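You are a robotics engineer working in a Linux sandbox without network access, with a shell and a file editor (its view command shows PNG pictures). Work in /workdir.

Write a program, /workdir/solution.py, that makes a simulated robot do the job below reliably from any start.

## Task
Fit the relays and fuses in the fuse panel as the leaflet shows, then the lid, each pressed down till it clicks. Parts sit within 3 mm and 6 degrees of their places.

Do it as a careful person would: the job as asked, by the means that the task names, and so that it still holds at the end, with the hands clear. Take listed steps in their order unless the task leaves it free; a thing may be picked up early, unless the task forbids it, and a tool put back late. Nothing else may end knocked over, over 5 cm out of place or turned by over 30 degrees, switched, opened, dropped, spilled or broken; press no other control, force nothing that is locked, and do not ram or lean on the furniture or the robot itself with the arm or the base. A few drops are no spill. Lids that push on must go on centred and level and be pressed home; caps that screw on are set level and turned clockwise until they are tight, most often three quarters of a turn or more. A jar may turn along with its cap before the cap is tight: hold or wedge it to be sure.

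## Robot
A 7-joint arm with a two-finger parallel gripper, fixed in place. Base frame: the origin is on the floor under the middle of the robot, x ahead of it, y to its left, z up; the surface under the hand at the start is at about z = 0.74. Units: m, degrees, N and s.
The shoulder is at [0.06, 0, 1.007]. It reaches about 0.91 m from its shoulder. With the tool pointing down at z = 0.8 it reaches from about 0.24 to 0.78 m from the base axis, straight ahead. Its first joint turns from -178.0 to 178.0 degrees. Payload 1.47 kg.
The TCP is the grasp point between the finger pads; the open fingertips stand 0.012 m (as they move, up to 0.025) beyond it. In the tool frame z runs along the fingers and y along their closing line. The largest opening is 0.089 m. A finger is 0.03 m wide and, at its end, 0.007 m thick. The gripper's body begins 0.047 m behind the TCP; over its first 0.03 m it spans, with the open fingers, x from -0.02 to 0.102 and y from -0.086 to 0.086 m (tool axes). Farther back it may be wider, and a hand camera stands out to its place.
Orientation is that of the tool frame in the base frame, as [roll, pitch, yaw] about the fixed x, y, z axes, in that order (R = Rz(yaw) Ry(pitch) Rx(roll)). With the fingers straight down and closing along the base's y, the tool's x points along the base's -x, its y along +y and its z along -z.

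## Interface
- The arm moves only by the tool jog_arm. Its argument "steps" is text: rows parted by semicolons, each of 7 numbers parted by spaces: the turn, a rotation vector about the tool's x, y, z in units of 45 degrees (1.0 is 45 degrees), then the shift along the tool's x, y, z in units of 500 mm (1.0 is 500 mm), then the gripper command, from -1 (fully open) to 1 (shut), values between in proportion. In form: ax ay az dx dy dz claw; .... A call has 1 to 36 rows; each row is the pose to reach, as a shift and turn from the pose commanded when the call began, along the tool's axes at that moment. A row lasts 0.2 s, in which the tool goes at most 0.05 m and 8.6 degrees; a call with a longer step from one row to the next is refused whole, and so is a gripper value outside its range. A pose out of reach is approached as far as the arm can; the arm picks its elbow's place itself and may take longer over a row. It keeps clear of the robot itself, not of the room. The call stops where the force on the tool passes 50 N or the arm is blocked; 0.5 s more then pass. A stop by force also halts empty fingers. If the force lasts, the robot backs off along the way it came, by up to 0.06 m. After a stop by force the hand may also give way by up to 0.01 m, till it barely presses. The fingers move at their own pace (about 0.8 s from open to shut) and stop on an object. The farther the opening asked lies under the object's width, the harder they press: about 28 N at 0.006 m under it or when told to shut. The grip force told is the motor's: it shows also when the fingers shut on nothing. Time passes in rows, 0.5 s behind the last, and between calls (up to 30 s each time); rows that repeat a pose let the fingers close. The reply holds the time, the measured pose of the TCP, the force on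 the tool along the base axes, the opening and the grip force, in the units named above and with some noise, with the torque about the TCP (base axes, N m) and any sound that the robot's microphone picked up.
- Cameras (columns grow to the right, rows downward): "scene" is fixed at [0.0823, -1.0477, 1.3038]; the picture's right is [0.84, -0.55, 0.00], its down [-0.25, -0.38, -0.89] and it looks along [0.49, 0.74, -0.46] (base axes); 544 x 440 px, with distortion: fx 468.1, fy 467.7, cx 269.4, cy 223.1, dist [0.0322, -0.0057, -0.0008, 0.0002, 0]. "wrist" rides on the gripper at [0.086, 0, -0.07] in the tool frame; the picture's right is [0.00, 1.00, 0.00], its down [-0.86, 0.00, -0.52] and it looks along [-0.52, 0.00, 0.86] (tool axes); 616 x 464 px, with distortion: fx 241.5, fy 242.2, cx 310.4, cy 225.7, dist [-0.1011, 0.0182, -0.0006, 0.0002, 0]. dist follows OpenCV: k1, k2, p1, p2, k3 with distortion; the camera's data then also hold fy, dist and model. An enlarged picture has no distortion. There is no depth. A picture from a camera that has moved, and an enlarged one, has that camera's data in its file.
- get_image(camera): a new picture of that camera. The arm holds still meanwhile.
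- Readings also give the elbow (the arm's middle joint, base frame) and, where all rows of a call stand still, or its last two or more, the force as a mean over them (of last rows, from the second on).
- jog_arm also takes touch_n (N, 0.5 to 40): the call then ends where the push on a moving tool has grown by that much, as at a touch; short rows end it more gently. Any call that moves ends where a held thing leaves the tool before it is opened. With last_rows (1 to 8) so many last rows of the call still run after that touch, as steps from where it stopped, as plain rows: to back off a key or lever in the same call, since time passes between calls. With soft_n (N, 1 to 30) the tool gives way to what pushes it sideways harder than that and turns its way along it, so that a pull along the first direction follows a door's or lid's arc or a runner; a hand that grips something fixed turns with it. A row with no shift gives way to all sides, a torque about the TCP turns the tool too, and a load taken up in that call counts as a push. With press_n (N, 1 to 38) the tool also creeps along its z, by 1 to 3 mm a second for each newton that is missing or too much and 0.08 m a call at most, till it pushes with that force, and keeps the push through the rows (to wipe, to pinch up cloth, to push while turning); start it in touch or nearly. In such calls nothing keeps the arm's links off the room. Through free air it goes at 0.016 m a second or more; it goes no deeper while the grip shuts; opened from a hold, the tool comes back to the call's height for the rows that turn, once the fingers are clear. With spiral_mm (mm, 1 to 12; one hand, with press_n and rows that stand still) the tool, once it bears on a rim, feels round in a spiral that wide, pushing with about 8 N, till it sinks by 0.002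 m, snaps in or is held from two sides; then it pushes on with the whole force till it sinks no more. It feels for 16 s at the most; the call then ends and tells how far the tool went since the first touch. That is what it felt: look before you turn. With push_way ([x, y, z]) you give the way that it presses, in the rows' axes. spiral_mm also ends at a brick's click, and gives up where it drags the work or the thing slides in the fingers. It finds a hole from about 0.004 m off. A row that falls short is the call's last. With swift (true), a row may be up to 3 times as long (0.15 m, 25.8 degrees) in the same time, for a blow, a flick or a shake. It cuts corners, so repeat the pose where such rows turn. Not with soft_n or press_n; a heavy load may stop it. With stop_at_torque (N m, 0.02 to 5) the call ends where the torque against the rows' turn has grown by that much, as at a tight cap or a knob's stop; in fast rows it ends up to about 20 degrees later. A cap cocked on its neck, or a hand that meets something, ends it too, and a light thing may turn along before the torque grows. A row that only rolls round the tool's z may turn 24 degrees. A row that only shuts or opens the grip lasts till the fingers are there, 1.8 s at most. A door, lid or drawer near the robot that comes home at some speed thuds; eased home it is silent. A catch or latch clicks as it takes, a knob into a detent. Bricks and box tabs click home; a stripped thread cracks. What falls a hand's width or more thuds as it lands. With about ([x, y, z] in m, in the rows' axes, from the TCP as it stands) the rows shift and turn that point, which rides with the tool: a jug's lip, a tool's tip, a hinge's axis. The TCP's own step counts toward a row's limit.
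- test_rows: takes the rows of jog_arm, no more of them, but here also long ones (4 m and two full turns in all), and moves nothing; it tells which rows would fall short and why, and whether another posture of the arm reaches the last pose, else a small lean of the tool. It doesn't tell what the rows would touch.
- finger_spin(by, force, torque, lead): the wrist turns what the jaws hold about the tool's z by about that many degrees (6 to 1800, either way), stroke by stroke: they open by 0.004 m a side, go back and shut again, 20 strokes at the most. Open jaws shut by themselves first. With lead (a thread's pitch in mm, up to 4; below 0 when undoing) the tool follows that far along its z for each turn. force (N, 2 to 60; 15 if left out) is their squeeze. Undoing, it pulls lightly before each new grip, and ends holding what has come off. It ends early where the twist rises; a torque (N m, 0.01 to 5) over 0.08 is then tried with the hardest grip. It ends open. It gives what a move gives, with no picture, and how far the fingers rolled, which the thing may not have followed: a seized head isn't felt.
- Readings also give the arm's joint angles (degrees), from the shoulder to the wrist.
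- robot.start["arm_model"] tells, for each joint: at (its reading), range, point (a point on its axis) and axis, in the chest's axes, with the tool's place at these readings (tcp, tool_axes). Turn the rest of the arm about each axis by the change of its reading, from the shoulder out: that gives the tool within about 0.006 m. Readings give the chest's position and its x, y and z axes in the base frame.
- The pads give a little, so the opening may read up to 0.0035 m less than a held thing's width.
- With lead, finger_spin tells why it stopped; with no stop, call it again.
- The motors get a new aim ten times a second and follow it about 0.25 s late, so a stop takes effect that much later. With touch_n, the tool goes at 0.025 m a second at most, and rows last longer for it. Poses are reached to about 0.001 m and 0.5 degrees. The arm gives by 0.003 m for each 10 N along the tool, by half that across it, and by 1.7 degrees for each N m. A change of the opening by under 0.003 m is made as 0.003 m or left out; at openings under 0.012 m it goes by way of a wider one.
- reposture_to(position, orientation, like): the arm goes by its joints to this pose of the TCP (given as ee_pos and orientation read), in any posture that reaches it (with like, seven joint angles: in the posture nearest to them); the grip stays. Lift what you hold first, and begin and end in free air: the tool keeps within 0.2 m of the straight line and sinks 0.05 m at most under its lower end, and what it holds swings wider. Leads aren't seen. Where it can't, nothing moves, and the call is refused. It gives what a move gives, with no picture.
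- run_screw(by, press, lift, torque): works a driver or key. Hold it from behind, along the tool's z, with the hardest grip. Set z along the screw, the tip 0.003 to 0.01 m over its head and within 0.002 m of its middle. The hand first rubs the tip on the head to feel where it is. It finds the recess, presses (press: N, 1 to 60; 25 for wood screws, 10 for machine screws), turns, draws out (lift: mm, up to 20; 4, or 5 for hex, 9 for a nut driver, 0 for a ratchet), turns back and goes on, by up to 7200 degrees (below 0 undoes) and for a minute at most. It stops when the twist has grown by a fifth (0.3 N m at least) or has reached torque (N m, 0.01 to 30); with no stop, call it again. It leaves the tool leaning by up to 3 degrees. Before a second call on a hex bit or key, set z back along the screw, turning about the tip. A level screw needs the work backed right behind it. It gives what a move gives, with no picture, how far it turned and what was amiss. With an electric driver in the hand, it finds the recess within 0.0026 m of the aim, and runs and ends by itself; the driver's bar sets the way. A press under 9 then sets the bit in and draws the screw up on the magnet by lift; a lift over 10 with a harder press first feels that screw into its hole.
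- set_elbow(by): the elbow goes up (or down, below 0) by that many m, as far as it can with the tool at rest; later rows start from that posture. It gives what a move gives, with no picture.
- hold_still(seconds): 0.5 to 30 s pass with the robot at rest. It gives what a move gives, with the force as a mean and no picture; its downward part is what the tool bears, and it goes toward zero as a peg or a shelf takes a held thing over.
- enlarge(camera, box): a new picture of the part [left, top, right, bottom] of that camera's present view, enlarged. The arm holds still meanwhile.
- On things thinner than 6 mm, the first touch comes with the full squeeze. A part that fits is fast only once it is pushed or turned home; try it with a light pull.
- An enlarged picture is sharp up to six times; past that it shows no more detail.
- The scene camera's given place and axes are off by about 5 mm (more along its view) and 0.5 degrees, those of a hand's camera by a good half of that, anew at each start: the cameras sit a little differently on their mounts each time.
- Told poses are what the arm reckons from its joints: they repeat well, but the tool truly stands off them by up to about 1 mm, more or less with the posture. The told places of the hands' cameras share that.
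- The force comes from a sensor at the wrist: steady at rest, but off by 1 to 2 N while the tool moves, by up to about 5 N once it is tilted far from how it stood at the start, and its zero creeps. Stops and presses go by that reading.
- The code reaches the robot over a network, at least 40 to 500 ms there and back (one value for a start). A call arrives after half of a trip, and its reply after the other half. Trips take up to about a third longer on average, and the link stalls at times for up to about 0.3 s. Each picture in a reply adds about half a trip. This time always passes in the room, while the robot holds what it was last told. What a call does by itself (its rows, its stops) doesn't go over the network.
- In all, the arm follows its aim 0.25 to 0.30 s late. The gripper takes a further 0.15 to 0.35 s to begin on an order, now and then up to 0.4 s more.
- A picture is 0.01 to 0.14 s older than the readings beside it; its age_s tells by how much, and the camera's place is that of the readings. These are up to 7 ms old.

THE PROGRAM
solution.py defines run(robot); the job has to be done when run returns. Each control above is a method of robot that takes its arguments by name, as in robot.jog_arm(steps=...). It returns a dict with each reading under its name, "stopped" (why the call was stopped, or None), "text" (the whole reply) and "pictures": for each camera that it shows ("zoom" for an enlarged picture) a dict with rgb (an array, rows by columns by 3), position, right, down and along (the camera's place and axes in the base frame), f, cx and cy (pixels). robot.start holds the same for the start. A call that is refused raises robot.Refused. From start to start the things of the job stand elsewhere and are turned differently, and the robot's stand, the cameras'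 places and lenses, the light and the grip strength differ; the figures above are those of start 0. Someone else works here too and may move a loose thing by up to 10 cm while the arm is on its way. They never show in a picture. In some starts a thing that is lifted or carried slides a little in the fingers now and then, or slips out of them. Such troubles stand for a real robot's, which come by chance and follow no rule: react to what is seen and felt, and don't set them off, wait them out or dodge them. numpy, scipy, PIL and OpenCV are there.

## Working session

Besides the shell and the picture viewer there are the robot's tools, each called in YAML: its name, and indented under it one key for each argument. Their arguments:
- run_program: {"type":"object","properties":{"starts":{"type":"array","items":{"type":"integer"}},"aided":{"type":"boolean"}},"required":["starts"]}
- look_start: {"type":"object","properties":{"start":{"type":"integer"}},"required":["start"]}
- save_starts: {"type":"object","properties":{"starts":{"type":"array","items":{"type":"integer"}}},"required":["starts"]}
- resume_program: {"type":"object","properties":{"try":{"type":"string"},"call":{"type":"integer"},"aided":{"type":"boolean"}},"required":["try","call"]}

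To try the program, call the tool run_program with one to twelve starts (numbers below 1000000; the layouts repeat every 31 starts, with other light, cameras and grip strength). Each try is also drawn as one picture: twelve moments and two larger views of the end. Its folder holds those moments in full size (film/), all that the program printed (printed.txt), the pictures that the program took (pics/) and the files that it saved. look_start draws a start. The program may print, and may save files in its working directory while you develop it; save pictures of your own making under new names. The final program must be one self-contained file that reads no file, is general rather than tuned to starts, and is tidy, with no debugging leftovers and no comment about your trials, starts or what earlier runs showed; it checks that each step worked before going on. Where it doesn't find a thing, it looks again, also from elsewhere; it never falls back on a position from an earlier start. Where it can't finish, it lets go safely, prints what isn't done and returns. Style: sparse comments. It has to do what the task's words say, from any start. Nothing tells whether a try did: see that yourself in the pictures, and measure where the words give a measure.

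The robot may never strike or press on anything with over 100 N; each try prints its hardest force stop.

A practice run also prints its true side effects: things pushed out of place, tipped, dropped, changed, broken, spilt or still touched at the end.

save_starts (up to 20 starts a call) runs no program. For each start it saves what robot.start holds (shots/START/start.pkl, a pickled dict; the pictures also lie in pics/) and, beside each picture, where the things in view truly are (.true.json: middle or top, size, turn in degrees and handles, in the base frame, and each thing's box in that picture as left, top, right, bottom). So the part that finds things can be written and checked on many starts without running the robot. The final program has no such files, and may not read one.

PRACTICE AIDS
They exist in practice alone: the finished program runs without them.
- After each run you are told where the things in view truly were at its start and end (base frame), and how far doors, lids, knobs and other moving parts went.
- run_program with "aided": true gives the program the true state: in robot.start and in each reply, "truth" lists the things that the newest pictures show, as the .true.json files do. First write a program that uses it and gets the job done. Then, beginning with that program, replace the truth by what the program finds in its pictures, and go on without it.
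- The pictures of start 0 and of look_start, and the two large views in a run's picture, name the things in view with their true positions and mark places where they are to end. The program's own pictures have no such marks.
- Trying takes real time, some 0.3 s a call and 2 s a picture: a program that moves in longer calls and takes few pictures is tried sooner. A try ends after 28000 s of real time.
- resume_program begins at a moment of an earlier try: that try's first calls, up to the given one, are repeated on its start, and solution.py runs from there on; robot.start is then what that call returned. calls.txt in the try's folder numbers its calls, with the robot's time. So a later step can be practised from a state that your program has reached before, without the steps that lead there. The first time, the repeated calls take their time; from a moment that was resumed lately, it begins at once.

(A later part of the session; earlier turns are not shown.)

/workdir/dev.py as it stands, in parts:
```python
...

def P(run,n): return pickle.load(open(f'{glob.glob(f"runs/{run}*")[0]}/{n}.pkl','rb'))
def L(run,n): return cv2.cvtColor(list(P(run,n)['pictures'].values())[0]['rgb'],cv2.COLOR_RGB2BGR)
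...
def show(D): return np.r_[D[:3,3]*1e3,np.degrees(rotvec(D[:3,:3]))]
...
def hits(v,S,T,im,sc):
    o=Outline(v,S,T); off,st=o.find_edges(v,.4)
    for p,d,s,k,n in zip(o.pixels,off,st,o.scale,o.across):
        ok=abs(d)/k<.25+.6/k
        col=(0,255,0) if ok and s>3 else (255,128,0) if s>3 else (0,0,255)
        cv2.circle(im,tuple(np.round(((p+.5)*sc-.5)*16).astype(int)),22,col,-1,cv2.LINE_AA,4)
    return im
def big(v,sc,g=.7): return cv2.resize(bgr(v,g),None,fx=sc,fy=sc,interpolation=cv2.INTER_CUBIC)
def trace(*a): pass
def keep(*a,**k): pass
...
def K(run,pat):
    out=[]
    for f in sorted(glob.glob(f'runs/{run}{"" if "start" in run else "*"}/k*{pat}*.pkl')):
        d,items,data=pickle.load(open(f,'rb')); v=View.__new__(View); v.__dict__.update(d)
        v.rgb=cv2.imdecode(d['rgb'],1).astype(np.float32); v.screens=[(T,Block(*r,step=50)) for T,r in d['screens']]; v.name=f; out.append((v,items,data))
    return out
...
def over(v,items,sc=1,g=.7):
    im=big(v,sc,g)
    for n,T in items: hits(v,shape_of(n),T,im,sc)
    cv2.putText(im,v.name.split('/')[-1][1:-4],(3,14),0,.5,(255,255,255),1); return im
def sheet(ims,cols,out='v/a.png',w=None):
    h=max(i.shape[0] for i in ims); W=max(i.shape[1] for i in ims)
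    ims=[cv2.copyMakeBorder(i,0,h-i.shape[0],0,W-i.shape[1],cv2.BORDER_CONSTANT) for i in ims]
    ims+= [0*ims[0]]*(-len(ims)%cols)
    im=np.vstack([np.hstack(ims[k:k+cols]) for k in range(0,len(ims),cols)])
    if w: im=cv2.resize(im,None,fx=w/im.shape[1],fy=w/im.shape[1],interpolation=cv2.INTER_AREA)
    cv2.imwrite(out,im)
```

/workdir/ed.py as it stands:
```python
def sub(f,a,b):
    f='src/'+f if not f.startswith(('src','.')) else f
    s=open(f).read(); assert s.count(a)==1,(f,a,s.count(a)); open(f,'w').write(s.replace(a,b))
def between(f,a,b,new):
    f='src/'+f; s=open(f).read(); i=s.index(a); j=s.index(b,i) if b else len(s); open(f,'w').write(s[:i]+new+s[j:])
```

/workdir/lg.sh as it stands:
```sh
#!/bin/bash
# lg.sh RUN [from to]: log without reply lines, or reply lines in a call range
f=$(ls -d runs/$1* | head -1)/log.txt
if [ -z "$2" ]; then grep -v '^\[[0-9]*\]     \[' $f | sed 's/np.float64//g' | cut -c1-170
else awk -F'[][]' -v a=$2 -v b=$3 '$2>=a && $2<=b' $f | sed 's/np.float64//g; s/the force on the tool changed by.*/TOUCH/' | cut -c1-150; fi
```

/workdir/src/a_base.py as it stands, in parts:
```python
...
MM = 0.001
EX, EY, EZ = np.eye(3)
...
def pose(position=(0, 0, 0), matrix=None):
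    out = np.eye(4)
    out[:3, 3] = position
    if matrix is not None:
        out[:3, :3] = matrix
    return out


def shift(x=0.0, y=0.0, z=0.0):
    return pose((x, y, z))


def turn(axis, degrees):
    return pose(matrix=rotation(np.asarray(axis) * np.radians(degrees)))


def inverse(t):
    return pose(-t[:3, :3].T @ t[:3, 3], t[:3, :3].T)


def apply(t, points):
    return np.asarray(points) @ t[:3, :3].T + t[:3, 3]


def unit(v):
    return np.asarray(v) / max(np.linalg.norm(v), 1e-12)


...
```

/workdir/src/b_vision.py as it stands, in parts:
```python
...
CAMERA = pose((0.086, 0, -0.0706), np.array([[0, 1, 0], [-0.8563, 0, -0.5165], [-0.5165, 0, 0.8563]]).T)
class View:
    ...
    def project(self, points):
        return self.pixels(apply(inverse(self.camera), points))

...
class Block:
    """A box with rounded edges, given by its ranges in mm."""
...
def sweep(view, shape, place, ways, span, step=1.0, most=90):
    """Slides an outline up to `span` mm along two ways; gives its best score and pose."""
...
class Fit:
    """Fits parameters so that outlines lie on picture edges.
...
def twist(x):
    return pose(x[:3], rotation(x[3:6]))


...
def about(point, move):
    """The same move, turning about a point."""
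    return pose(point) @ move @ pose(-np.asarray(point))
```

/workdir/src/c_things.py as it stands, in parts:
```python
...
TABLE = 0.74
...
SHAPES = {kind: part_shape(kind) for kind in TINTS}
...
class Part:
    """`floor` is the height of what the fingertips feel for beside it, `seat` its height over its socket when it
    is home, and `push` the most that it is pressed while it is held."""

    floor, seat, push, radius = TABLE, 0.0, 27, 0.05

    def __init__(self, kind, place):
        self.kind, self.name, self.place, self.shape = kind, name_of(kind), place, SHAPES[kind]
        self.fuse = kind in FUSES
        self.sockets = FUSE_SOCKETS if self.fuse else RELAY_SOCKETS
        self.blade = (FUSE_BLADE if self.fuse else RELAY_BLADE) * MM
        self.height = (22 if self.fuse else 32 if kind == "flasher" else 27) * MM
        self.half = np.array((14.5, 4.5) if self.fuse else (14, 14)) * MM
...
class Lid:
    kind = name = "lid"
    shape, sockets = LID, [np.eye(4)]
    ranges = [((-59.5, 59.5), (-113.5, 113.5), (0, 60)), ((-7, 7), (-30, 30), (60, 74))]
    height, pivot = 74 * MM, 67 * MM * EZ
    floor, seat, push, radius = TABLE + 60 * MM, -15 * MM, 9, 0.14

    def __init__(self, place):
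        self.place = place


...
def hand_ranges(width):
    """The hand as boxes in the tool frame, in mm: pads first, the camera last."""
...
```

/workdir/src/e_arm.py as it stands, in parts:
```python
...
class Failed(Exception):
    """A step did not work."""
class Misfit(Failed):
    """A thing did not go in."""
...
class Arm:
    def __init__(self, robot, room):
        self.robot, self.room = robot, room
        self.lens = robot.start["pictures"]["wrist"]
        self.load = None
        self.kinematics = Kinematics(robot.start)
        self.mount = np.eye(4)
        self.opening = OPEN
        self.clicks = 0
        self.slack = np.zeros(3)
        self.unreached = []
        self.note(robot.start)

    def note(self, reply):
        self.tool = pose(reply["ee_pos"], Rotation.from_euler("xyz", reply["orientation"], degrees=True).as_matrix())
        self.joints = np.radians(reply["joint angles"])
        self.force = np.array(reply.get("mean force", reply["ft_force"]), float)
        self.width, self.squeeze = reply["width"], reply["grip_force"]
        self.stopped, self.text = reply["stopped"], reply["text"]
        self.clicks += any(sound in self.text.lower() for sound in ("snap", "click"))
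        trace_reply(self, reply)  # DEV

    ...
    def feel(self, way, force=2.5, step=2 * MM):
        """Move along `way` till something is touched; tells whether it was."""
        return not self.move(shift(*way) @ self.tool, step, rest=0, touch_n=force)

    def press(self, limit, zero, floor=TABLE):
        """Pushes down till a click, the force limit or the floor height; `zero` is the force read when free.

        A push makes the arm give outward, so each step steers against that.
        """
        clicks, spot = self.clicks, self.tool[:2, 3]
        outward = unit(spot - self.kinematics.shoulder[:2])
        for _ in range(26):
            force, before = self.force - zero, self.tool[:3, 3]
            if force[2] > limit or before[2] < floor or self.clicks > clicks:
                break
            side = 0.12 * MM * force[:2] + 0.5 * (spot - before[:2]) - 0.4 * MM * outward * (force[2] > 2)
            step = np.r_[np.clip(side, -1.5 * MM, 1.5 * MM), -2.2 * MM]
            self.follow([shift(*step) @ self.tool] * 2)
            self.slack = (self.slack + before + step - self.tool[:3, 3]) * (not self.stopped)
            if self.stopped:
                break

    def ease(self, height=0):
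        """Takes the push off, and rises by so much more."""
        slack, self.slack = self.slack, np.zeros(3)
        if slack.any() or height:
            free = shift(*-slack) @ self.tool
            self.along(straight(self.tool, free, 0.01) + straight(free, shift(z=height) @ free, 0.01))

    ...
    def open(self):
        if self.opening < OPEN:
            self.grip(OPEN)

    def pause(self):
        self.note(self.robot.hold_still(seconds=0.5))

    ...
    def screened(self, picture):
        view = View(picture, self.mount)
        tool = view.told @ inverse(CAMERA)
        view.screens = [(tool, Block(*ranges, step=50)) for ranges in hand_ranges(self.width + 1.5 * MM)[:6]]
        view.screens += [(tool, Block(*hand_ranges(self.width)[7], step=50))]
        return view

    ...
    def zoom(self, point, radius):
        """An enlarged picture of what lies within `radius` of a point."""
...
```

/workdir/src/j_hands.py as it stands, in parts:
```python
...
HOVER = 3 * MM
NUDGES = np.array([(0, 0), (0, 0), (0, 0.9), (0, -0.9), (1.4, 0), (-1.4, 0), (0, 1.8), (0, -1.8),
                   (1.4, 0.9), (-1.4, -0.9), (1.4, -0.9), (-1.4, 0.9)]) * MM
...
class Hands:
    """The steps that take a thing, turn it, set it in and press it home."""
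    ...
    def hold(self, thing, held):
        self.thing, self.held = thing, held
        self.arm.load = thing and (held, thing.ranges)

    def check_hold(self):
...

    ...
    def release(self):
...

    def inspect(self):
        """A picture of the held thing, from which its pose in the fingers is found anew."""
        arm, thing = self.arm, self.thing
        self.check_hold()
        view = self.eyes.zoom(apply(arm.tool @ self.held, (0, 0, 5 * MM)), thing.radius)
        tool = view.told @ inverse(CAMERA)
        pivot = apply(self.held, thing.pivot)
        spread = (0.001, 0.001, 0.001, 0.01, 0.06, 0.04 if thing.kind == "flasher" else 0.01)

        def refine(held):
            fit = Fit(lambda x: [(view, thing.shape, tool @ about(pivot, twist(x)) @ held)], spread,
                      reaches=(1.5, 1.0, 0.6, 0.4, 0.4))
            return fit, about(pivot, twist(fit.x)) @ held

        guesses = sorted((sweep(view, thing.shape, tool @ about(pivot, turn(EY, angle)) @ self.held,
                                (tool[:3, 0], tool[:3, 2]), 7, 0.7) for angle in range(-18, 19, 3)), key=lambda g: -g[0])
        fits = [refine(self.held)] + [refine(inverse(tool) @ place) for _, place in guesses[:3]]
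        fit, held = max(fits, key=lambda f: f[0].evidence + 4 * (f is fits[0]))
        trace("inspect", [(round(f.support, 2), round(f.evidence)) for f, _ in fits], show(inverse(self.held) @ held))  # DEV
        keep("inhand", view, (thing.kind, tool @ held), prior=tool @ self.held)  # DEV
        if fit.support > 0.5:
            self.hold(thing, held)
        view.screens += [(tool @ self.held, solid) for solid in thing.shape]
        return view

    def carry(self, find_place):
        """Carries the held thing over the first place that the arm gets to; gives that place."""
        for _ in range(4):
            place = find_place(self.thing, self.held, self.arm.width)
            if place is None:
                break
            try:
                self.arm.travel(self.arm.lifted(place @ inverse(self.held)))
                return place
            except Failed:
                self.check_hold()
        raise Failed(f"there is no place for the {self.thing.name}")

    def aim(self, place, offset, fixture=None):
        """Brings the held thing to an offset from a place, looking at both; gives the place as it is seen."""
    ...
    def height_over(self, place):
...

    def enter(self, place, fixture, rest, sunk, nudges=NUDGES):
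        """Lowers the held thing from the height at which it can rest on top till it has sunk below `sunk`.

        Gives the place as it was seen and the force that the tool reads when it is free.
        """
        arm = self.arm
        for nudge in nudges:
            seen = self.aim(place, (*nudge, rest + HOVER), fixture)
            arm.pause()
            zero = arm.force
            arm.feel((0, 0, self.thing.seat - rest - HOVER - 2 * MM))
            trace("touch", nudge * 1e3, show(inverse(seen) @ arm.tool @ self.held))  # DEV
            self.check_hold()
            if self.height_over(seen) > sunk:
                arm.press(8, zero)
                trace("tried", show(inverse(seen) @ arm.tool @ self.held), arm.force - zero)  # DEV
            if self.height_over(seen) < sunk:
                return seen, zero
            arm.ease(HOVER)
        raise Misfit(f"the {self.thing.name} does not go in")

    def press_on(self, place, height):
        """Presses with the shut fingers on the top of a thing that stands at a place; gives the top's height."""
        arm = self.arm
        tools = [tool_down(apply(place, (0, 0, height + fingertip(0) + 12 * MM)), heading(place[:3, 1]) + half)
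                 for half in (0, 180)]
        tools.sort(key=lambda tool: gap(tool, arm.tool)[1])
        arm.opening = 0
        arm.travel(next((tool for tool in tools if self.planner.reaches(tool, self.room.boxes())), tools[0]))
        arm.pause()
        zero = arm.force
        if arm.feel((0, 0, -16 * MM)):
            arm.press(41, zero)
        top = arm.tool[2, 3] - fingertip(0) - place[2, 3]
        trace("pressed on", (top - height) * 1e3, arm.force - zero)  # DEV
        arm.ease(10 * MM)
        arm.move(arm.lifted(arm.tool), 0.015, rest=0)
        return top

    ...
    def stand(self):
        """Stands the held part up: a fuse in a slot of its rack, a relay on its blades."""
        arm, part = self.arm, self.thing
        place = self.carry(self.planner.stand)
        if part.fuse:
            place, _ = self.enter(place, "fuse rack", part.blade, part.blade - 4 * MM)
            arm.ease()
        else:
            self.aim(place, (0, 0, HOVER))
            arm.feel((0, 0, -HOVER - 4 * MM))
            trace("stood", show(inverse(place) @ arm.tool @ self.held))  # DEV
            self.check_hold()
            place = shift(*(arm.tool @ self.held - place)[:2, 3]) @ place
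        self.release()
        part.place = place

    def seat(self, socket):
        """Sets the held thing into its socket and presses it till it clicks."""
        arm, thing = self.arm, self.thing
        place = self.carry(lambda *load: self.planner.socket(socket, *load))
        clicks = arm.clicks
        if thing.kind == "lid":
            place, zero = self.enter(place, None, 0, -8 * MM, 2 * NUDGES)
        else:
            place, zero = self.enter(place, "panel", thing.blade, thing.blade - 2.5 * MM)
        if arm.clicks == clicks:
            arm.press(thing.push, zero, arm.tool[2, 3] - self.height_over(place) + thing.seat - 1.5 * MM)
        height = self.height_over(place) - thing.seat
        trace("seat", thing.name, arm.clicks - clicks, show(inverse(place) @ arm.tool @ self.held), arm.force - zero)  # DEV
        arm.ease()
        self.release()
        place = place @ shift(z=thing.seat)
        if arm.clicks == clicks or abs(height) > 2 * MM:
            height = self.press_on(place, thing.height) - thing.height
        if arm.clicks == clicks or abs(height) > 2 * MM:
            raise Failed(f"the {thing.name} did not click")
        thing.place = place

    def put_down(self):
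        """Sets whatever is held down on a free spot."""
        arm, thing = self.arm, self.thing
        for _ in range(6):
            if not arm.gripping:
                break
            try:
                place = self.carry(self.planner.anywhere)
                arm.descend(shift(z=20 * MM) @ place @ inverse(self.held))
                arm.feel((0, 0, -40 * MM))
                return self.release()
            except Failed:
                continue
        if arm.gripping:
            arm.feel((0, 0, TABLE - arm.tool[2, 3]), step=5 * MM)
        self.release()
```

```bash
cd /workdir && ./lg.sh 016 379 416 | cut -c1-135; python3 - <<'E'
from dev import *
ks=[k for k in K('016','inhand') if 379<int(k[0].name.split('/k')[1][:4])<405]+[k for k in K('016','examine') if 413<int(k[0].name.split('/k')[1][:4])<425]
ks+=[k for k in K('016','inhand') if 90<int(k[0].name.split('/k')[1][:4])<100]
sheet([over(v,it,1) for v,it,d in ks][:6],3,w=1700)
E
```

```text
[379]     [550.  179.2 854.7] F [-0.2  0.2  0. ] w 0.0367
[379] PLAN yellow seat [550.34 204.46 757.33   0.     0.   179.55] grip [ 550.34  204.46  790.63  126.78 -127.78   -0.  ] 0.029 0.041
[380]     [514.4 185.9 865.2] F [-0.6  0.7  0.1] w 0.0408
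[381]     [550.1 204.1 856.9] F [-0.5  0.5 -0.3] w 0.0408
[381] travel 34 drift 17.2 [ 38.4  19.6 -17.2 111.6   8.   49.8 107.2]
[382] recheck yellow fuse 0.946 37.6 [ 1.13 -0.2  -0.1  -0.12  0.    0.02] (('yellow', np.True_), array([46.11,  0.87,  0.7 ,  1.11], d
[383]     [548.9 204.2 790.6] F [-0.5  0.4 -0.4] w 0.0408
[384]     [549.8 205.3 790.7] F [-0.5  0.6 -0.4] w 0.0408
[385]     [549.2 204.3 790.7] F [-0.4  0.5 -0.5] w 0.0408
[386]     [549.5 204.3 790.9] F [-0.5  0.4  0.5] w 0.0289
[386] took yellow fuse 28.9 27.6 [ 0.3  -0.29 -0.38 -0.1   0.02 -0.03]
[387]     [548.7 204.3 808.8] F [-0.5  0.4 -0.6] w 0.0289
[388]     [548.4 203.6 877.1] F [-0.6  0.6 -0.5] w 0.0289
[389]     [579.7 -35.2 878.5] F [-0.4  0.5 -0.4] w 0.0289
[389] travel 9 drift 25 [ 19.4  16.6 -25.  113.    9.   52.1  80.5]
[390] inspect [((0.87), 46), ((0.91), 50), ((0.79), 39), ((0.76), 36)] [-0.19 -2.06 -2.78  1.45  0.16  0.02]
[390] drift [-0.31  0.11  0.16  0.    0.    0.  ] 0.994 226
[390] aim [-0.4  -2.29 66.76  1.33  0.35 -0.22]
[391]     [579.4 -38.9 827.7] F [-0.7  0.5 -0.3] w 0.0289
[392] inspect [((0.75), 35), ((0.79), 38), ((0.76), 36), ((0.68), 29)] [0.03 0.19 0.05 1.47 0.13 0.1 ]
[392] drift [-0.23  0.18  0.05  0.    0.    0.02] 0.987 176
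[392] aim [ 0.24  0.78 16.2   1.4   0.09  0.37]
[393]     [580.  -37.8 826.8] F [-0.5  0.2 -0.4] w 0.0289
[394]     [579.8 -39.2 827. ] F [-0.4  0.4 -0.3] w 0.0289
[395]     [579.7 -39.2 826.9] F [-0.4  0.4 -0.3] w 0.0289
[396]     [579.5 -39.7 821.4] F [-0.4  0.4  0. ] w 0.0289 stopped in row 6: TOUCH
[396] touch [0. 0.] [ 0.29  0.69  9.99  0.   -0.22 -0.11]
[397]     [580.  -40.  821.3] F [-1.3  0.5  3.6] w 0.0289
[398]     [580.1 -40.  821.3] F [-2.   0.2  6.9] w 0.0289
[399]     [579.9 -40.  821.3] F [-1.2  0.5  9.4] w 0.0289
[400]     [579.9 -40.  821.3] F [-2.   0.2 14.1] w 0.0289
[401]     [579.9 -39.9 821.2] F [-1.9 -0.4 16.6] w 0.0289
[402]     [579.9 -40.1 821.1] F [-3.2  0.8 20.1] w 0.0289
[403]     [579.9 -40.  821.1] F [-3.8  0.3 23. ] w 0.0289
[404]     [579.8 -40.  821. ] F [-4.3 -0.1 26.1] w 0.0289
[405]     [579.7 -40.  821. ] F [-3.2  0.2 28.4] w 0.0289
[405] seat yellow fuse 0 [-0.61  0.99  9.59  0.01  0.88 -0.17] [-2.79 -0.24 28.69]
[406]     [580.2 -40.  821.2] F [-0.5  0.5  0.5] w 0.0289
[407]     [580.2 -40.  821.1] F [-0.4  0.6 -0.1] w 0.0367
[408]     [579.5 -39.6 857.8] F [-0.3  0.4 -0.5] w 0.0367
[409]     [580.2 -35.6 857. ] F [-0.4  0.5 -0.5] w 0
[409] travel 2 drift 23.8 [ 18.3  18.7 -23.8 113.9  10.2  49.3  79.2]
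[410]     [579.9 -35.3 834.6] F [-0.4  0.5 -0.2] w 0
[411]     [579.9 -35.2 834.8] F [-0.4  0.5 -0.2] w 0
[412]     [579.7 -35.  818. ] F [-0.4  0.5 -0.3] w 0
[412] pressed on -4.07 [ 0.02  0.01 -0.06]
[413]     [579.7 -34.7 828.3] F [-0.4  0.5 -0.6] w 0
[414]     [579.4 -35.4 857.7] F [-0.4  0.4 -0.4] w 0
[414] TROUBLE the yellow fuse did not click
[415]     [579.4 -35.5 857.6] F [-0.3  0.4 -0.4] w 0.0887
[416]     [564.  -34.  924.1] F [-0.3  0.5 -0.5] w 0.0887
[416] travel 15 drift 14.9 [ 10.5   6.5 -14.9 117.7   2.3  51.8  -1.9]
```

View /workdir/v/a.png

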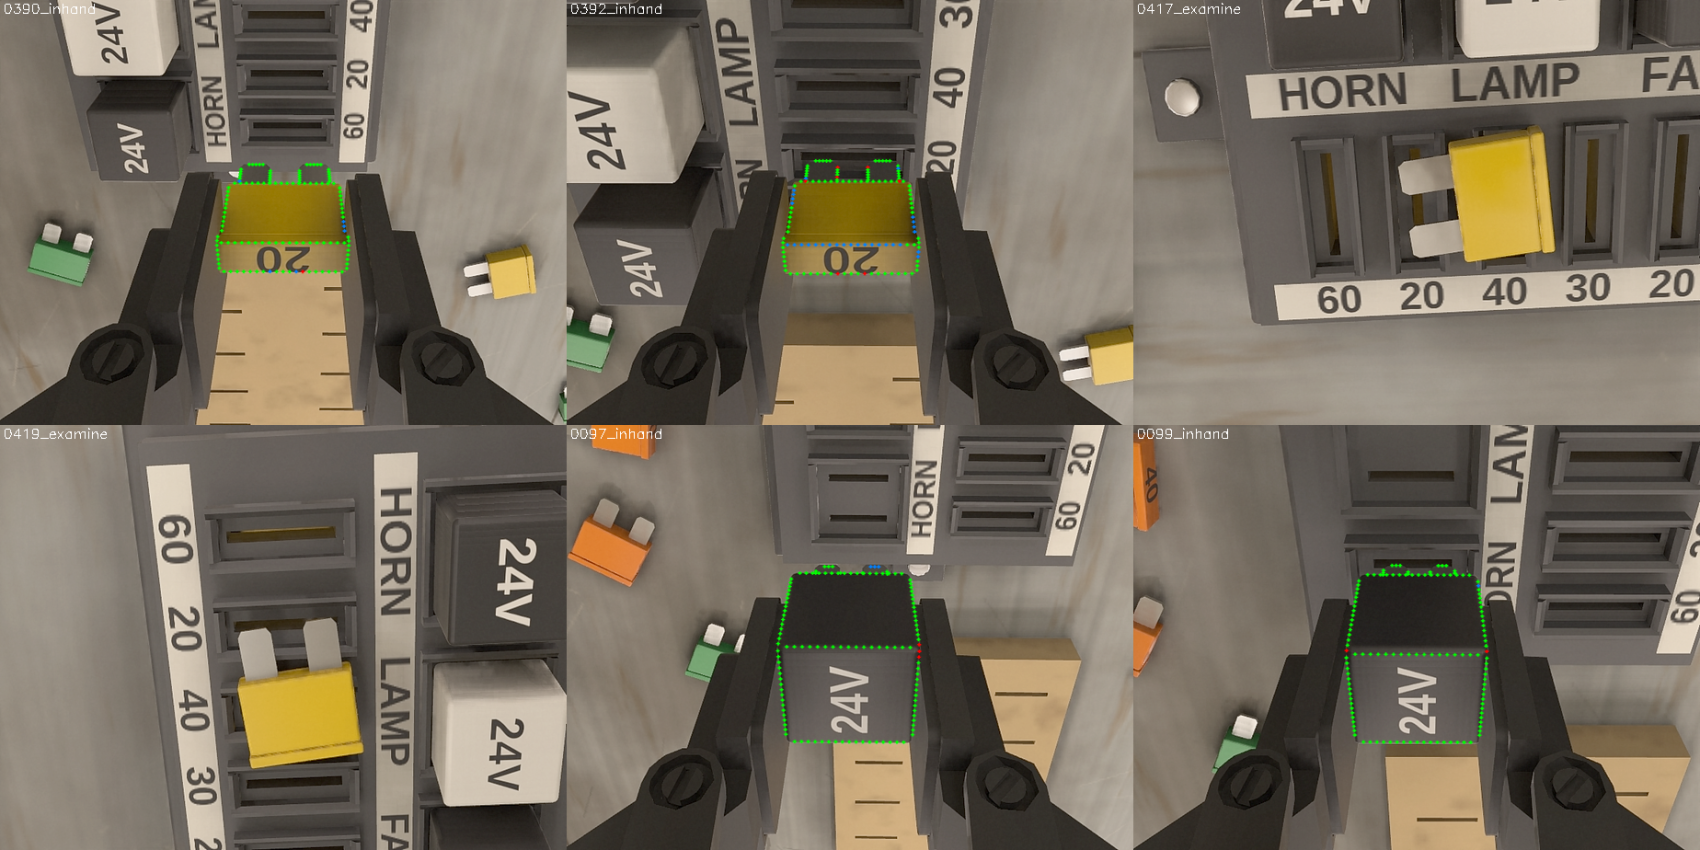

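```bash
cd /workdir && ./lg.sh 016 | grep -A1 'took' | grep -v '^--' | grep -v travel | cut -c1-150 | tail -24; ./lg.sh 016 | awk '/PLAN.*seat/{f=1} f&&/inspect/{print; f=0}' | sed 's/\[(.*)\]//' ; ./lg.sh 016 113 124 | cut -c1-90; ./lg.sh 016 340 356 | cut -c1-90 | tail -14; python3 - <<'E'
from dev import *
ims=[]
for v,it,d in K('016','inhand'):
    n=int(v.name.split('/k')[1][:4])
    if n in (390,392):
        im=big(v,3,.6); hits(v,SHAPES['yellow'],d['prior'] if n==390 else P0(v),im,3) if n==390 else None
        ims.append(im[480:960,640:1220])
sheet([cv2.resize(i,None,fx=1.5,fy=1.5) for i in ims],2)
E
```

```text
[151] took black relay 27.9 27.5 [ 0.12  0.11 -0.31  0.23 -0.3   0.26]
[184] took flasher relay 43.2 27.2 [ 0.12 -0.03 -0.53 -0.43  0.02 -0.04]
[205] took flasher relay 27.9 27.8 [-0.17 -0.33  0.05 -0.2  -0.36  0.44]
[226] took flasher relay 26.9 27.6 [0.32 0.04 0.56 0.16 0.16 0.  ]
[262] took purple relay 27.9 27.7 [ 0.01 -0.36 -0.41  0.24 -0.1  -0.2 ]
[279] took purple relay 27.9 27.5 [-0.29 -0.07 -0.17 -0.17  0.11  0.  ]
[320] took white relay 27.9 27.6 [ 0.12  0.16 -0.03 -0.29 -0.27 -0.16]
[336] took white relay 27.9 27.1 [ 0.33  0.03 -0.16  0.03  0.2  -0.02]
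[367] took yellow fuse 28.9 27.2 [ 0.83  0.23 -0.49  0.11 -0.12  0.02]
[386] took yellow fuse 28.9 27.6 [ 0.3  -0.29 -0.38 -0.1   0.02 -0.03]
[476] took yellow fuse 28.9 28 [-0.48  0.31 -0.    0.27  0.38  0.17]
[494] took yellow fuse 28.9 27.3 [-0.22  0.3   0.49  0.    0.05  0.06]
[702] took yellow fuse 28.9 26.6 [ 0.12  0.68 -0.47 -0.09 -0.1   0.27]
[728] took yellow fuse 28.9 27.8 [-0.43 -0.33 -0.41 -0.01  0.44  0.12]
[933] took yellow fuse 28.9 27.9 [-0.26 -0.41 -0.17  0.13  0.21  0.3 ]
[951] took yellow fuse 28.9 27.2 [-0.24 -0.69 -1.04  0.2   0.15  0.35]
[1155] took yellow fuse 28.9 27.3 [ 0.29  0.15 -0.52 -0.27  0.3  -0.17]
[1174] took yellow fuse 28.9 27 [-0.31 -0.43 -1.25  0.19  0.18  0.07]
[1367] took yellow fuse 28.9 26.8 [-0.48 -0.33 -0.24  0.03 -0.28  0.33]
[1385] took yellow fuse 28.9 27.2 [-0.04  0.18 -0.46  0.   -0.16  0.08]
[1601] took yellow fuse 28.9 28.3 [-0.29 -0.17 -0.33  0.03  0.31  0.3 ]
[1619] took yellow fuse 28.9 27.1 [ 0.17 -0.59  0.5  -0.19  0.14  0.2 ]
[1825] took yellow fuse 28.9 27.3 [-0.01  0.29 -0.18  0.02  0.13 -0.14]
[1844] took yellow fuse 28.9 26.9 [ 0.12  0.09 -0.52 -0.19 -0.46  0.02]
[97] inspect  [-0.12  0.08 -0.08 -0.38  0.01 -0.08]
[155] inspect  [-0.09 -0.18 -0.27 -0.37 -0.1  -0.07]
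[230] inspect  [ 0.01  1.72  1.22  1.23 -0.09 -0.14]
[283] inspect  [-0.13 -1.6  -0.5   2.84 -0.1  -0.  ]
[340] inspect  [-0.17 -0.36  0.35  3.17  0.09  0.12]
[390] inspect  [-0.19 -2.06 -2.78  1.45  0.16  0.02]
[498] inspect  [ 0.03 -1.75 -2.24  1.32 -0.09 -0.21]
[732] inspect  [-0.06 -1.36 -1.57  1.36  0.35 -0.1 ]
[956] inspect  [-0.37 -1.85 -2.03  1.7   0.39  0.24]
[1178] inspect  [-0.18 -1.92 -2.2   1.48  0.34  0.07]
[1389] inspect  [-0.12 -1.09 -2.18  1.16  0.35 -0.05]
[1624] inspect  [ 0.01 -0.83 -0.88  0.69  0.26 -0.14]
[1848] inspect  [-0.06 -2.28 -2.4   1.64  0.   -0.07]
[113]     [630.6 -19.8 816.3] F [ 1.   0.4 -0.7] w 0.0279 stopped in row 6: TOUCH
[113] touch [0. 0.] [ 0.19 -0.67  6.61 -0.21 -0.16 -0.03]
[114]     [630.7 -19.9 816.3] F [-1.5  0.5  3.2] w 0.0279
[115]     [630.7 -19.8 815.8] F [-1.   0.1  5.3] w 0.0279
[116]     [630.9 -20.2 815.2] F [-0.8  0.9  6.5] w 0.0279
[117]     [631.  -20.2 814.5] F [-0.9  0.3  7.9] w 0.0279
[118]     [631.  -20.1 813.3] F [-0.4 -0.1  8.9] w 0.0279
[119]     [631. -20. 813.] F [-1.8  0.  11.8] w 0.0279
[120]     [630.6 -20.  812.5] F [-0.9  0.2 14. ] w 0.0279
[121]     [630.5 -19.9 812. ] F [-1.  -0.3 16.9] w 0.0279
[122]     [630.7 -20.  812.1] F [-2.5 -0.1 20.1] w 0.0279
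[123]     [630.7 -19.9 812. ] F [-1.2  0.2 22.5] w 0.0279
[124]     [630.9 -19.6 808.2] F [-0.2  0.4 19.6] w 0.0279 heard: snap
[124] seat black relay 1 [-0.82 -0.76 -1.49 -0.02  1.04 -0.09] [-0.16  0.09 20.27]
[345]     [630.7 -62.2 822.2] F [-0.3  0.4 -0.6] w 0.0279
[346]     [631.3 -62.2 816.2] F [ 0.4  0.8 -0.7] w 0.0279 stopped in row 6: TOUCH
[346] touch [0. 0.] [-0.76 -0.17  7.57  0.19 -0.1   0.29]
[347]     [631.3 -62.3 816.2] F [0.6 2.5 1.7] w 0.0279
[348]     [631.3 -62.2 815.3] F [-0.2  1.4  5.1] w 0.0279
[349]     [631.3 -62.7 814.1] F [-0.1  2.3  6.2] w 0.0279
[350]     [631.3 -62.5 813.6] F [-0.7  1.2  8.5] w 0.0279
[351]     [631.3 -62.3 813.2] F [-2.1  1.1 10.9] w 0.0279
[352]     [631.1 -62.3 812.8] F [-0.6  1.5 12.5] w 0.0279
[353]     [631.4 -62.4 811.9] F [-2.9  0.8 15.9] w 0.0279
[354]     [631.2 -62.4 811.7] F [-1.6  1.1 17.1] w 0.0279
[355]     [631.1 -62.1 809.6] F [-0.4  0.4 16.6] w 0.0279
[356]     [631.1 -62.1 808.3] F [-1.5  0.5 19. ] w 0.0279 heard: snap
[356] seat white relay 1 [-0.97 -0.32 -0.32  0.09  0.6   0.18] [-1.19  0.06 19.65]
```

View /workdir/v/a.png

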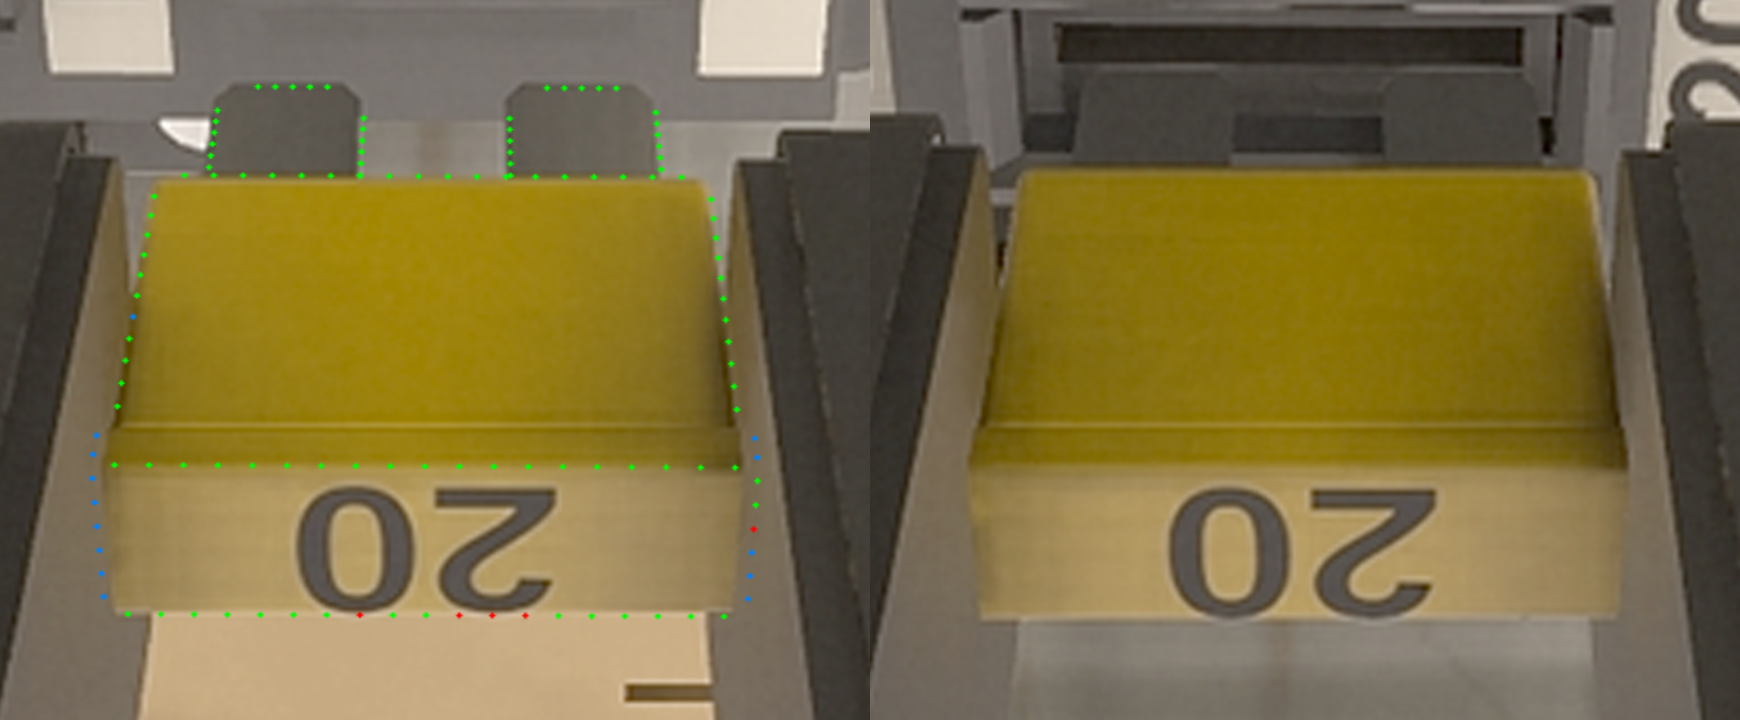

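```bash
cd /workdir && python3 - <<'E'
from ed import *
sub('e_arm.py','hand_ranges(self.width + 1.5 * MM)[:6]','hand_ranges(self.width - 1.6 * MM)[:6]')
sub('e_arm.py','self.clicks = 0','self.clicked = False')
sub('e_arm.py','self.clicks += any(','self.clicked |= any(')
sub('e_arm.py','clicks, spot = self.clicks, self.tool[:2, 3]','spot = self.tool[:2, 3]')
sub('e_arm.py','or self.clicks > clicks:','or self.clicked:')
between('j_hands.py','    def inspect(self)','    def carry(','''    def sight(self):
        """The line of sight to the held thing, in the tool frame."""
        return unit(self.held[:3, 3] - (CAMERA @ self.arm.mount)[:3, 3])

    def inspect(self):
        """A picture of the held thing, from which its pose in the fingers is found anew.

        A part's distance from the camera hardly shows, so that is left as it is.
        """
        arm, thing = self.arm, self.thing
        self.check_hold()
        view = self.eyes.zoom(apply(arm.tool @ self.held, (0, 0, 5 * MM)), thing.radius)
        tool = view.told @ inverse(CAMERA)
        across = np.cross(EY, self.sight())
        frame = pose(apply(self.held, thing.pivot), np.array([unit(across), EY, np.cross(unit(across), EY)]).T)
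        spread = (0.001, 0.0003, 0.002 if thing.kind == "lid" else 1e-6, 0.005, 0.03, 0.005)

        def refine(held):
            def moved(x):
                return frame @ twist(x) @ inverse(frame) @ held @ turn(EZ, x[6])

            fit = Fit(lambda x: [(view, thing.shape, tool @ moved(x))], (*spread, 2 if thing.kind == "flasher" else 0.2),
                      reaches=(1.2, 0.8, 0.6, 0.4, 0.4))
            return fit, moved(fit.x)

        ways = tool[:3, :3] @ frame[:3, 0], 0.15 * tool[:3, 1]
        guesses = [sweep(view, thing.shape, tool @ about(frame[:3, 3], turn(EY, angle)) @ self.held, ways, 7, 0.7)
                   for angle in range(-21, 22, 3)]
        guesses.sort(key=lambda guess: -guess[0])
        fits = [refine(self.held)] + [refine(inverse(tool) @ place) for _, place in guesses[:3]]
        fit, held = max(fits, key=lambda f: f[0].evidence + 4 * (f is fits[0]))
        trace("inspect", [(round(f.support, 2), round(f.evidence)) for f, _ in fits], show(inverse(self.held) @ held))  # DEV
        keep("inhand", view, (thing.kind, tool @ held), prior=tool @ self.held)  # DEV
        if fit.support > 0.5:
            self.hold(thing, held)
        view.screens += [(tool @ self.held, solid) for solid in thing.shape]
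        return view

''')
between('j_hands.py','    def enter(self','    def press_on(','''    def enter(self, place, fixture, rest, deep, push, nudges=NUDGES):
        """Lowers the held thing, which would `rest` at that height on top, till it is `deep` or clicks.

        It is pressed with no more than `push`; gives the place as it was seen.
        """
        arm, thing = self.arm, self.thing
        for nudge in nudges:
            seen = self.aim(place, (*nudge, rest + HOVER), fixture)
            arm.pause()
            arm.clicked, zero = False, arm.force
            arm.feel((0, 0, thing.seat - rest - HOVER - 2 * MM))
            self.check_hold()
            touch = self.height_over(seen)
            floor = arm.tool[2, 3] - touch + (thing.seat - 2 * MM if fixture == "panel" else deep)
            trace("touch", nudge * 1e3, show(inverse(seen) @ arm.tool @ self.held))  # DEV
            arm.press(9, zero, floor)
            if touch - self.height_over(seen) > 0.6 * MM or touch < rest - 4 * MM:
                arm.press(push, zero, floor)
            height = self.height_over(seen)
            trace("pushed", arm.clicked, show(inverse(seen) @ arm.tool @ self.held), arm.force - zero)  # DEV
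            if arm.clicked or height < deep or fixture == "panel" and touch - height > 2.5 * MM:
                arm.ease()
                return seen
            if fixture and touch - height < 0.6 * MM:
                sight = self.sight()
                self.hold(thing, shift(*sight * (rest - 0.3 * MM - height) / (arm.tool[2, :3] @ sight)) @ self.held)
            arm.ease(HOVER + max(rest - self.height_over(seen), 0))
        raise Misfit(f"the {thing.name} does not go in")

''')
sub('j_hands.py','''            place, _ = self.enter(place, "fuse rack", part.blade, part.blade - 4 * MM)
            arm.ease()
''','''            place = self.enter(place, "fuse rack", part.blade, 7 * MM, 9)
''')
between('j_hands.py','        clicks = arm.clicks\n        if thing.kind','    def put_down(','''        if thing.kind == "lid":
            place = self.enter(place, None, 0, -12 * MM, 9, 2 * NUDGES)
        else:
            place = self.enter(place, "panel", thing.blade, 4.5 * MM, 27)
        place = place @ shift(z=thing.seat)
        height = self.height_over(place)
        self.release()
        if not arm.clicked or abs(height) > 2 * MM:
            height = self.press_on(place, thing.height) - thing.height
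        trace("seat", thing.name, arm.clicked, height * 1e3)  # DEV
        if not arm.clicked or abs(height) > 2 * MM:
            raise Failed(f"the {thing.name} did not click")
        thing.place = place

''')
sub('c_things.py','''    """`floor` is the height of what the fingertips feel for beside it, `seat` its height over its socket when it
    is home, and `push` the most that it is pressed while it is held."""

    floor, seat, push, radius = TABLE, 0.0, 27, 0.05''','''    """`floor` is the height that the fingertips feel for beside it, `seat` its height over its socket when home."""

    floor, seat, radius = TABLE, 0.0, 0.05''')
sub('c_things.py','floor, seat, push, radius = TABLE + 60 * MM, -15 * MM, 9, 0.14','floor, seat, radius = TABLE + 60 * MM, -15 * MM, 0.14')
E
cat > t10.py <<'E'
from dev import *
import sys
class A: pass
run=sys.argv[1]; last=None
log=open(glob.glob(f'runs/{run}*')[0]+'/log.txt').read().split('\n')
took=[(int(l[1:l.index(']')]),float(l.split()[4 if 'lid' not in l else 3])) for l in log if ' took ' in l]
ims=[]
for v,it,d in K(run,'inhand'):
    n=int(v.name.split('/k')[1][:4]); t,w=[x for x in took if x[0]<n][-1]
    if n>int(sys.argv[2]): break
    tool=v.told@inverse(CAMERA)
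    arm=A(); arm.tool=tool; arm.mount=v.mount; arm.gripping=True; eyes=A(); eyes.zoom=lambda *a:v
    v.screens=[(tool,Block(*r,step=50)) for r in hand_ranges(w*MM-1.6*MM)[:6]]+v.screens[6:]
    if t!=last: h=Hands(arm,None,eyes,None); h.hold(Part(it[0][0],None),inverse(tool)@d['prior']); h0=h.held; last=t; print()
    h.arm,h.eyes=arm,eyes
    out=[]; globals()['trace']=lambda *a: out.append(a); sc=list(v.screens); h.inspect(); v.screens=sc
    print(n,it[0][0],[float(a) for a,b in out[0][1]][:2],show(inverse(h0)@h.held))
    ims.append(over(v,[(it[0][0],tool@h.held)],2)[300:750,380:850])
sheet(ims[:36:2],6,w=1800)
E
python3 t10.py 016 520
```

```text
Traceback (most recent call last):
  File "/workdir/t10.py", line 17, in <module>
    print(n,it[0][0],[float(a) for a,b in out[0][1]][:2],show(inverse(h0)@h.held))
                                          ~~~^^^
IndexError: list index out of range
```

View /workdir/v/a.png

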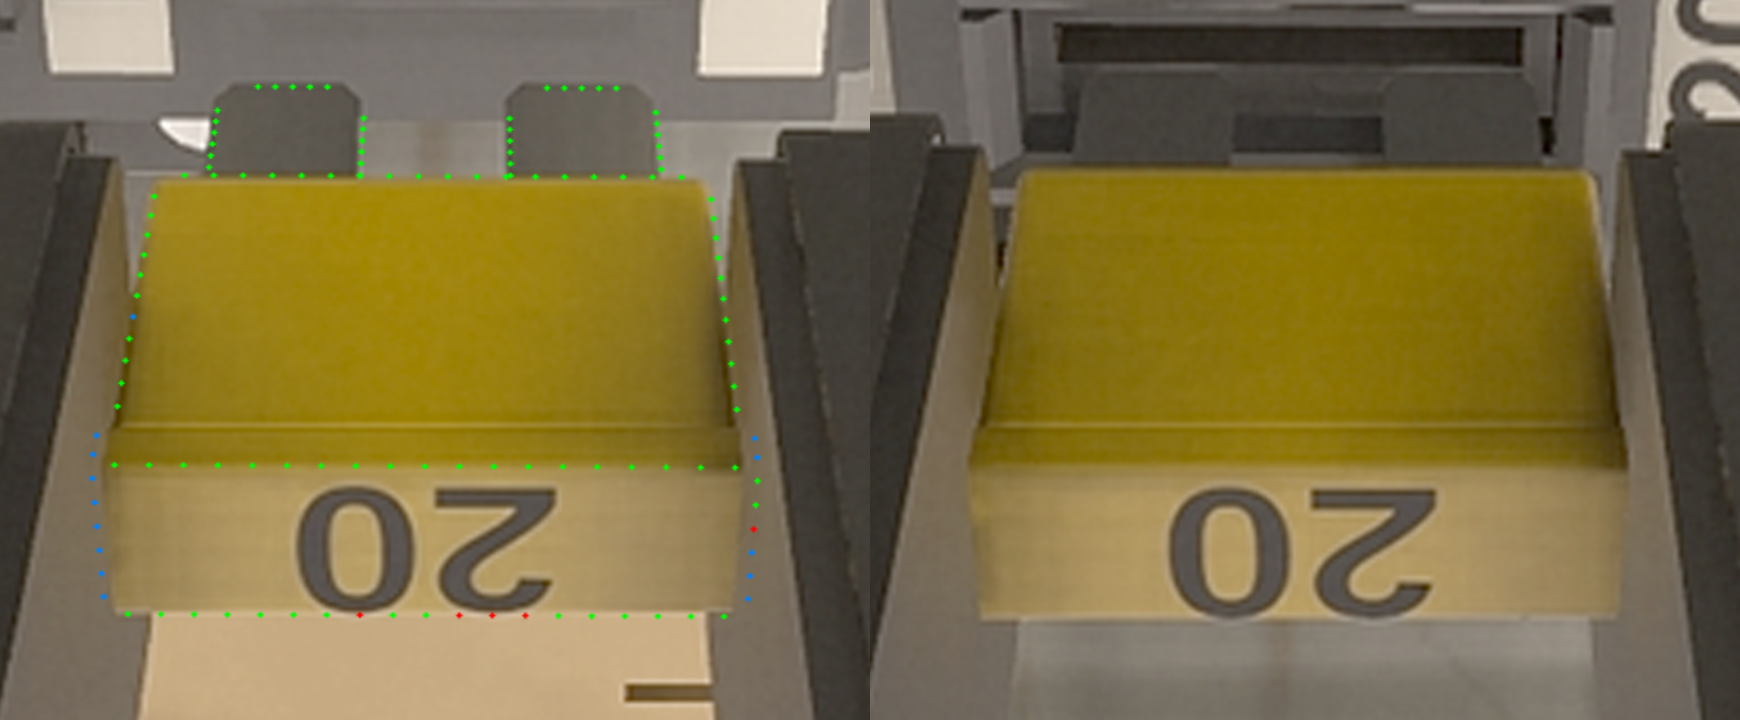

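```bash
cd /workdir && sed -i "s/globals()\['trace'\]=/import dev; dev.trace=/" t10.py && python3 t10.py 016 520
```

```text
81 black [0.99, 0.96] [ 0.09  1.21 -0.46  0.45  0.02  0.05]
83 black [0.89, 0.89] [ 0.13  1.25 -0.47  0.51  0.03  0.06]

97 black [0.88, 0.96] [-0.18  0.59  0.03  2.61  0.   -0.02]
99 black [0.88, 0.83] [-0.16  0.7  -0.01  2.83  0.02 -0.02]
101 black [0.95, 0.95] [-0.2   0.69  0.01  2.86 -0.01 -0.05]
110 black [0.9, 0.81] [-0.18  0.68 -0.    2.8   0.01 -0.02]

139 black [0.77, 0.74] [ 0.41  0.73 -0.44 -1.94 -0.05 -0.1 ]
141 black [0.89, 0.73] [ 0.36  0.75 -0.45 -1.9  -0.07 -0.17]

155 black [0.85, 0.85] [-0.04  0.01 -0.07 -0.35 -0.   -0.01]
157 black [0.81, 0.82] [-0.09  0.62  0.06  2.84 -0.01 -0.04]
159 black [0.91, 0.78] [-0.1   0.6   0.05  2.73 -0.06 -0.09]

209 flasher [0.76, 0.8] [-0.04  1.1  -0.01  3.59  0.01 -0.19]
211 flasher [0.62, 0.74] [-0.78 -0.56  0.1  -1.14 -0.   -0.21]
213 flasher [0.73, 0.72] [-0.78 -0.54  0.1  -1.1  -0.02 -0.25]
215 flasher [0.72, 0.79] [-0.47  1.15 -0.02  3.72 -0.04 -0.32]

230 flasher [0.73, 0.76] [-0.02  2.25  0.2   8.26  0.02 -0.4 ]
232 flasher [0.83, 0.81] [ 0.04  1.79  0.12  6.48  0.01 -0.83]
234 flasher [0.85, 0.84] [ 0.05  1.91  0.12  6.88  0.01 -0.85]

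267 purple [0.64, 0.86] [-0.23  1.19 -0.58 -0.2   0.01 -0.05]
269 purple [0.87, 0.85] [-0.1   1.17 -0.58 -0.29  0.02 -0.09]

283 purple [0.7, 0.78] [-0.05 -0.93  0.61 -0.68 -0.03 -0.05]
285 purple [0.84, 0.83] [-0.04 -0.84  0.66 -0.03 -0.03 -0.08]
293 purple [0.78, 0.82] [-0.49 -1.2   0.67 -1.55  0.01 -0.09]

324 white [0.95, 0.95] [ 0.1   0.5  -0.23 -0.29  0.01  0.01]
326 white [0.92, 0.92] [ 0.12  0.48 -0.24 -0.49 -0.    0.02]

340 white [0.85, 0.87] [-0.04 -1.12  0.47 -2.26  0.06  0.09]
342 white [0.85, 0.88] [-0.08 -1.17  0.48 -2.43  0.11  0.18]

371 yellow [0.99, 0.99] [ 0.05  1.22 -0.64 -0.87 -0.02 -0.02]
373 yellow [0.93, 0.91] [ 0.04  1.37 -0.65 -0.21 -0.02 -0.03]

390 yellow [0.95, 0.95] [-0.17  0.11 -0.06  0.19  0.07  0.02]
392 yellow [0.91, 0.91] [-0.18 -0.02 -0.   -0.09  0.08  0.04]

480 yellow [0.96, 0.96] [ 0.    0.57 -0.3  -0.28 -0.01 -0.03]
482 yellow [0.97, 0.97] [-0.    0.55 -0.29 -0.29 -0.02 -0.07]

498 yellow [0.94, 0.94] [ 0.02  0.05 -0.01  0.24 -0.04 -0.06]
500 yellow [0.9, 0.9] [ 0.03 -0.03  0.05  0.18 -0.12 -0.17]
509 yellow [0.95, 0.96] [ 0.04 -0.02  0.06  0.28 -0.14 -0.22]
517 yellow [0.95, 0.95] [ 0.05 -0.01  0.06  0.33 -0.15 -0.24]
```

```bash
cd /workdir && python3 - <<'E'
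from dev import *
ims=[]
for v,it,d in K('016','inhand'):
    n=int(v.name.split('/k')[1][:4])
    if n in (97,283,340,230,209,139):
        im=big(v,3,.55); hits(v,SHAPES[it[0][0]],d['prior'],im,3)
        c=((v.project(apply(d['prior'],(0,0,.012)))+.5)*3).astype(int)
        ims.append(im[c[1]-330:c[1]+330,c[0]-300:c[0]+300])
sheet(ims,3)
E
```

```text
(no output)
```

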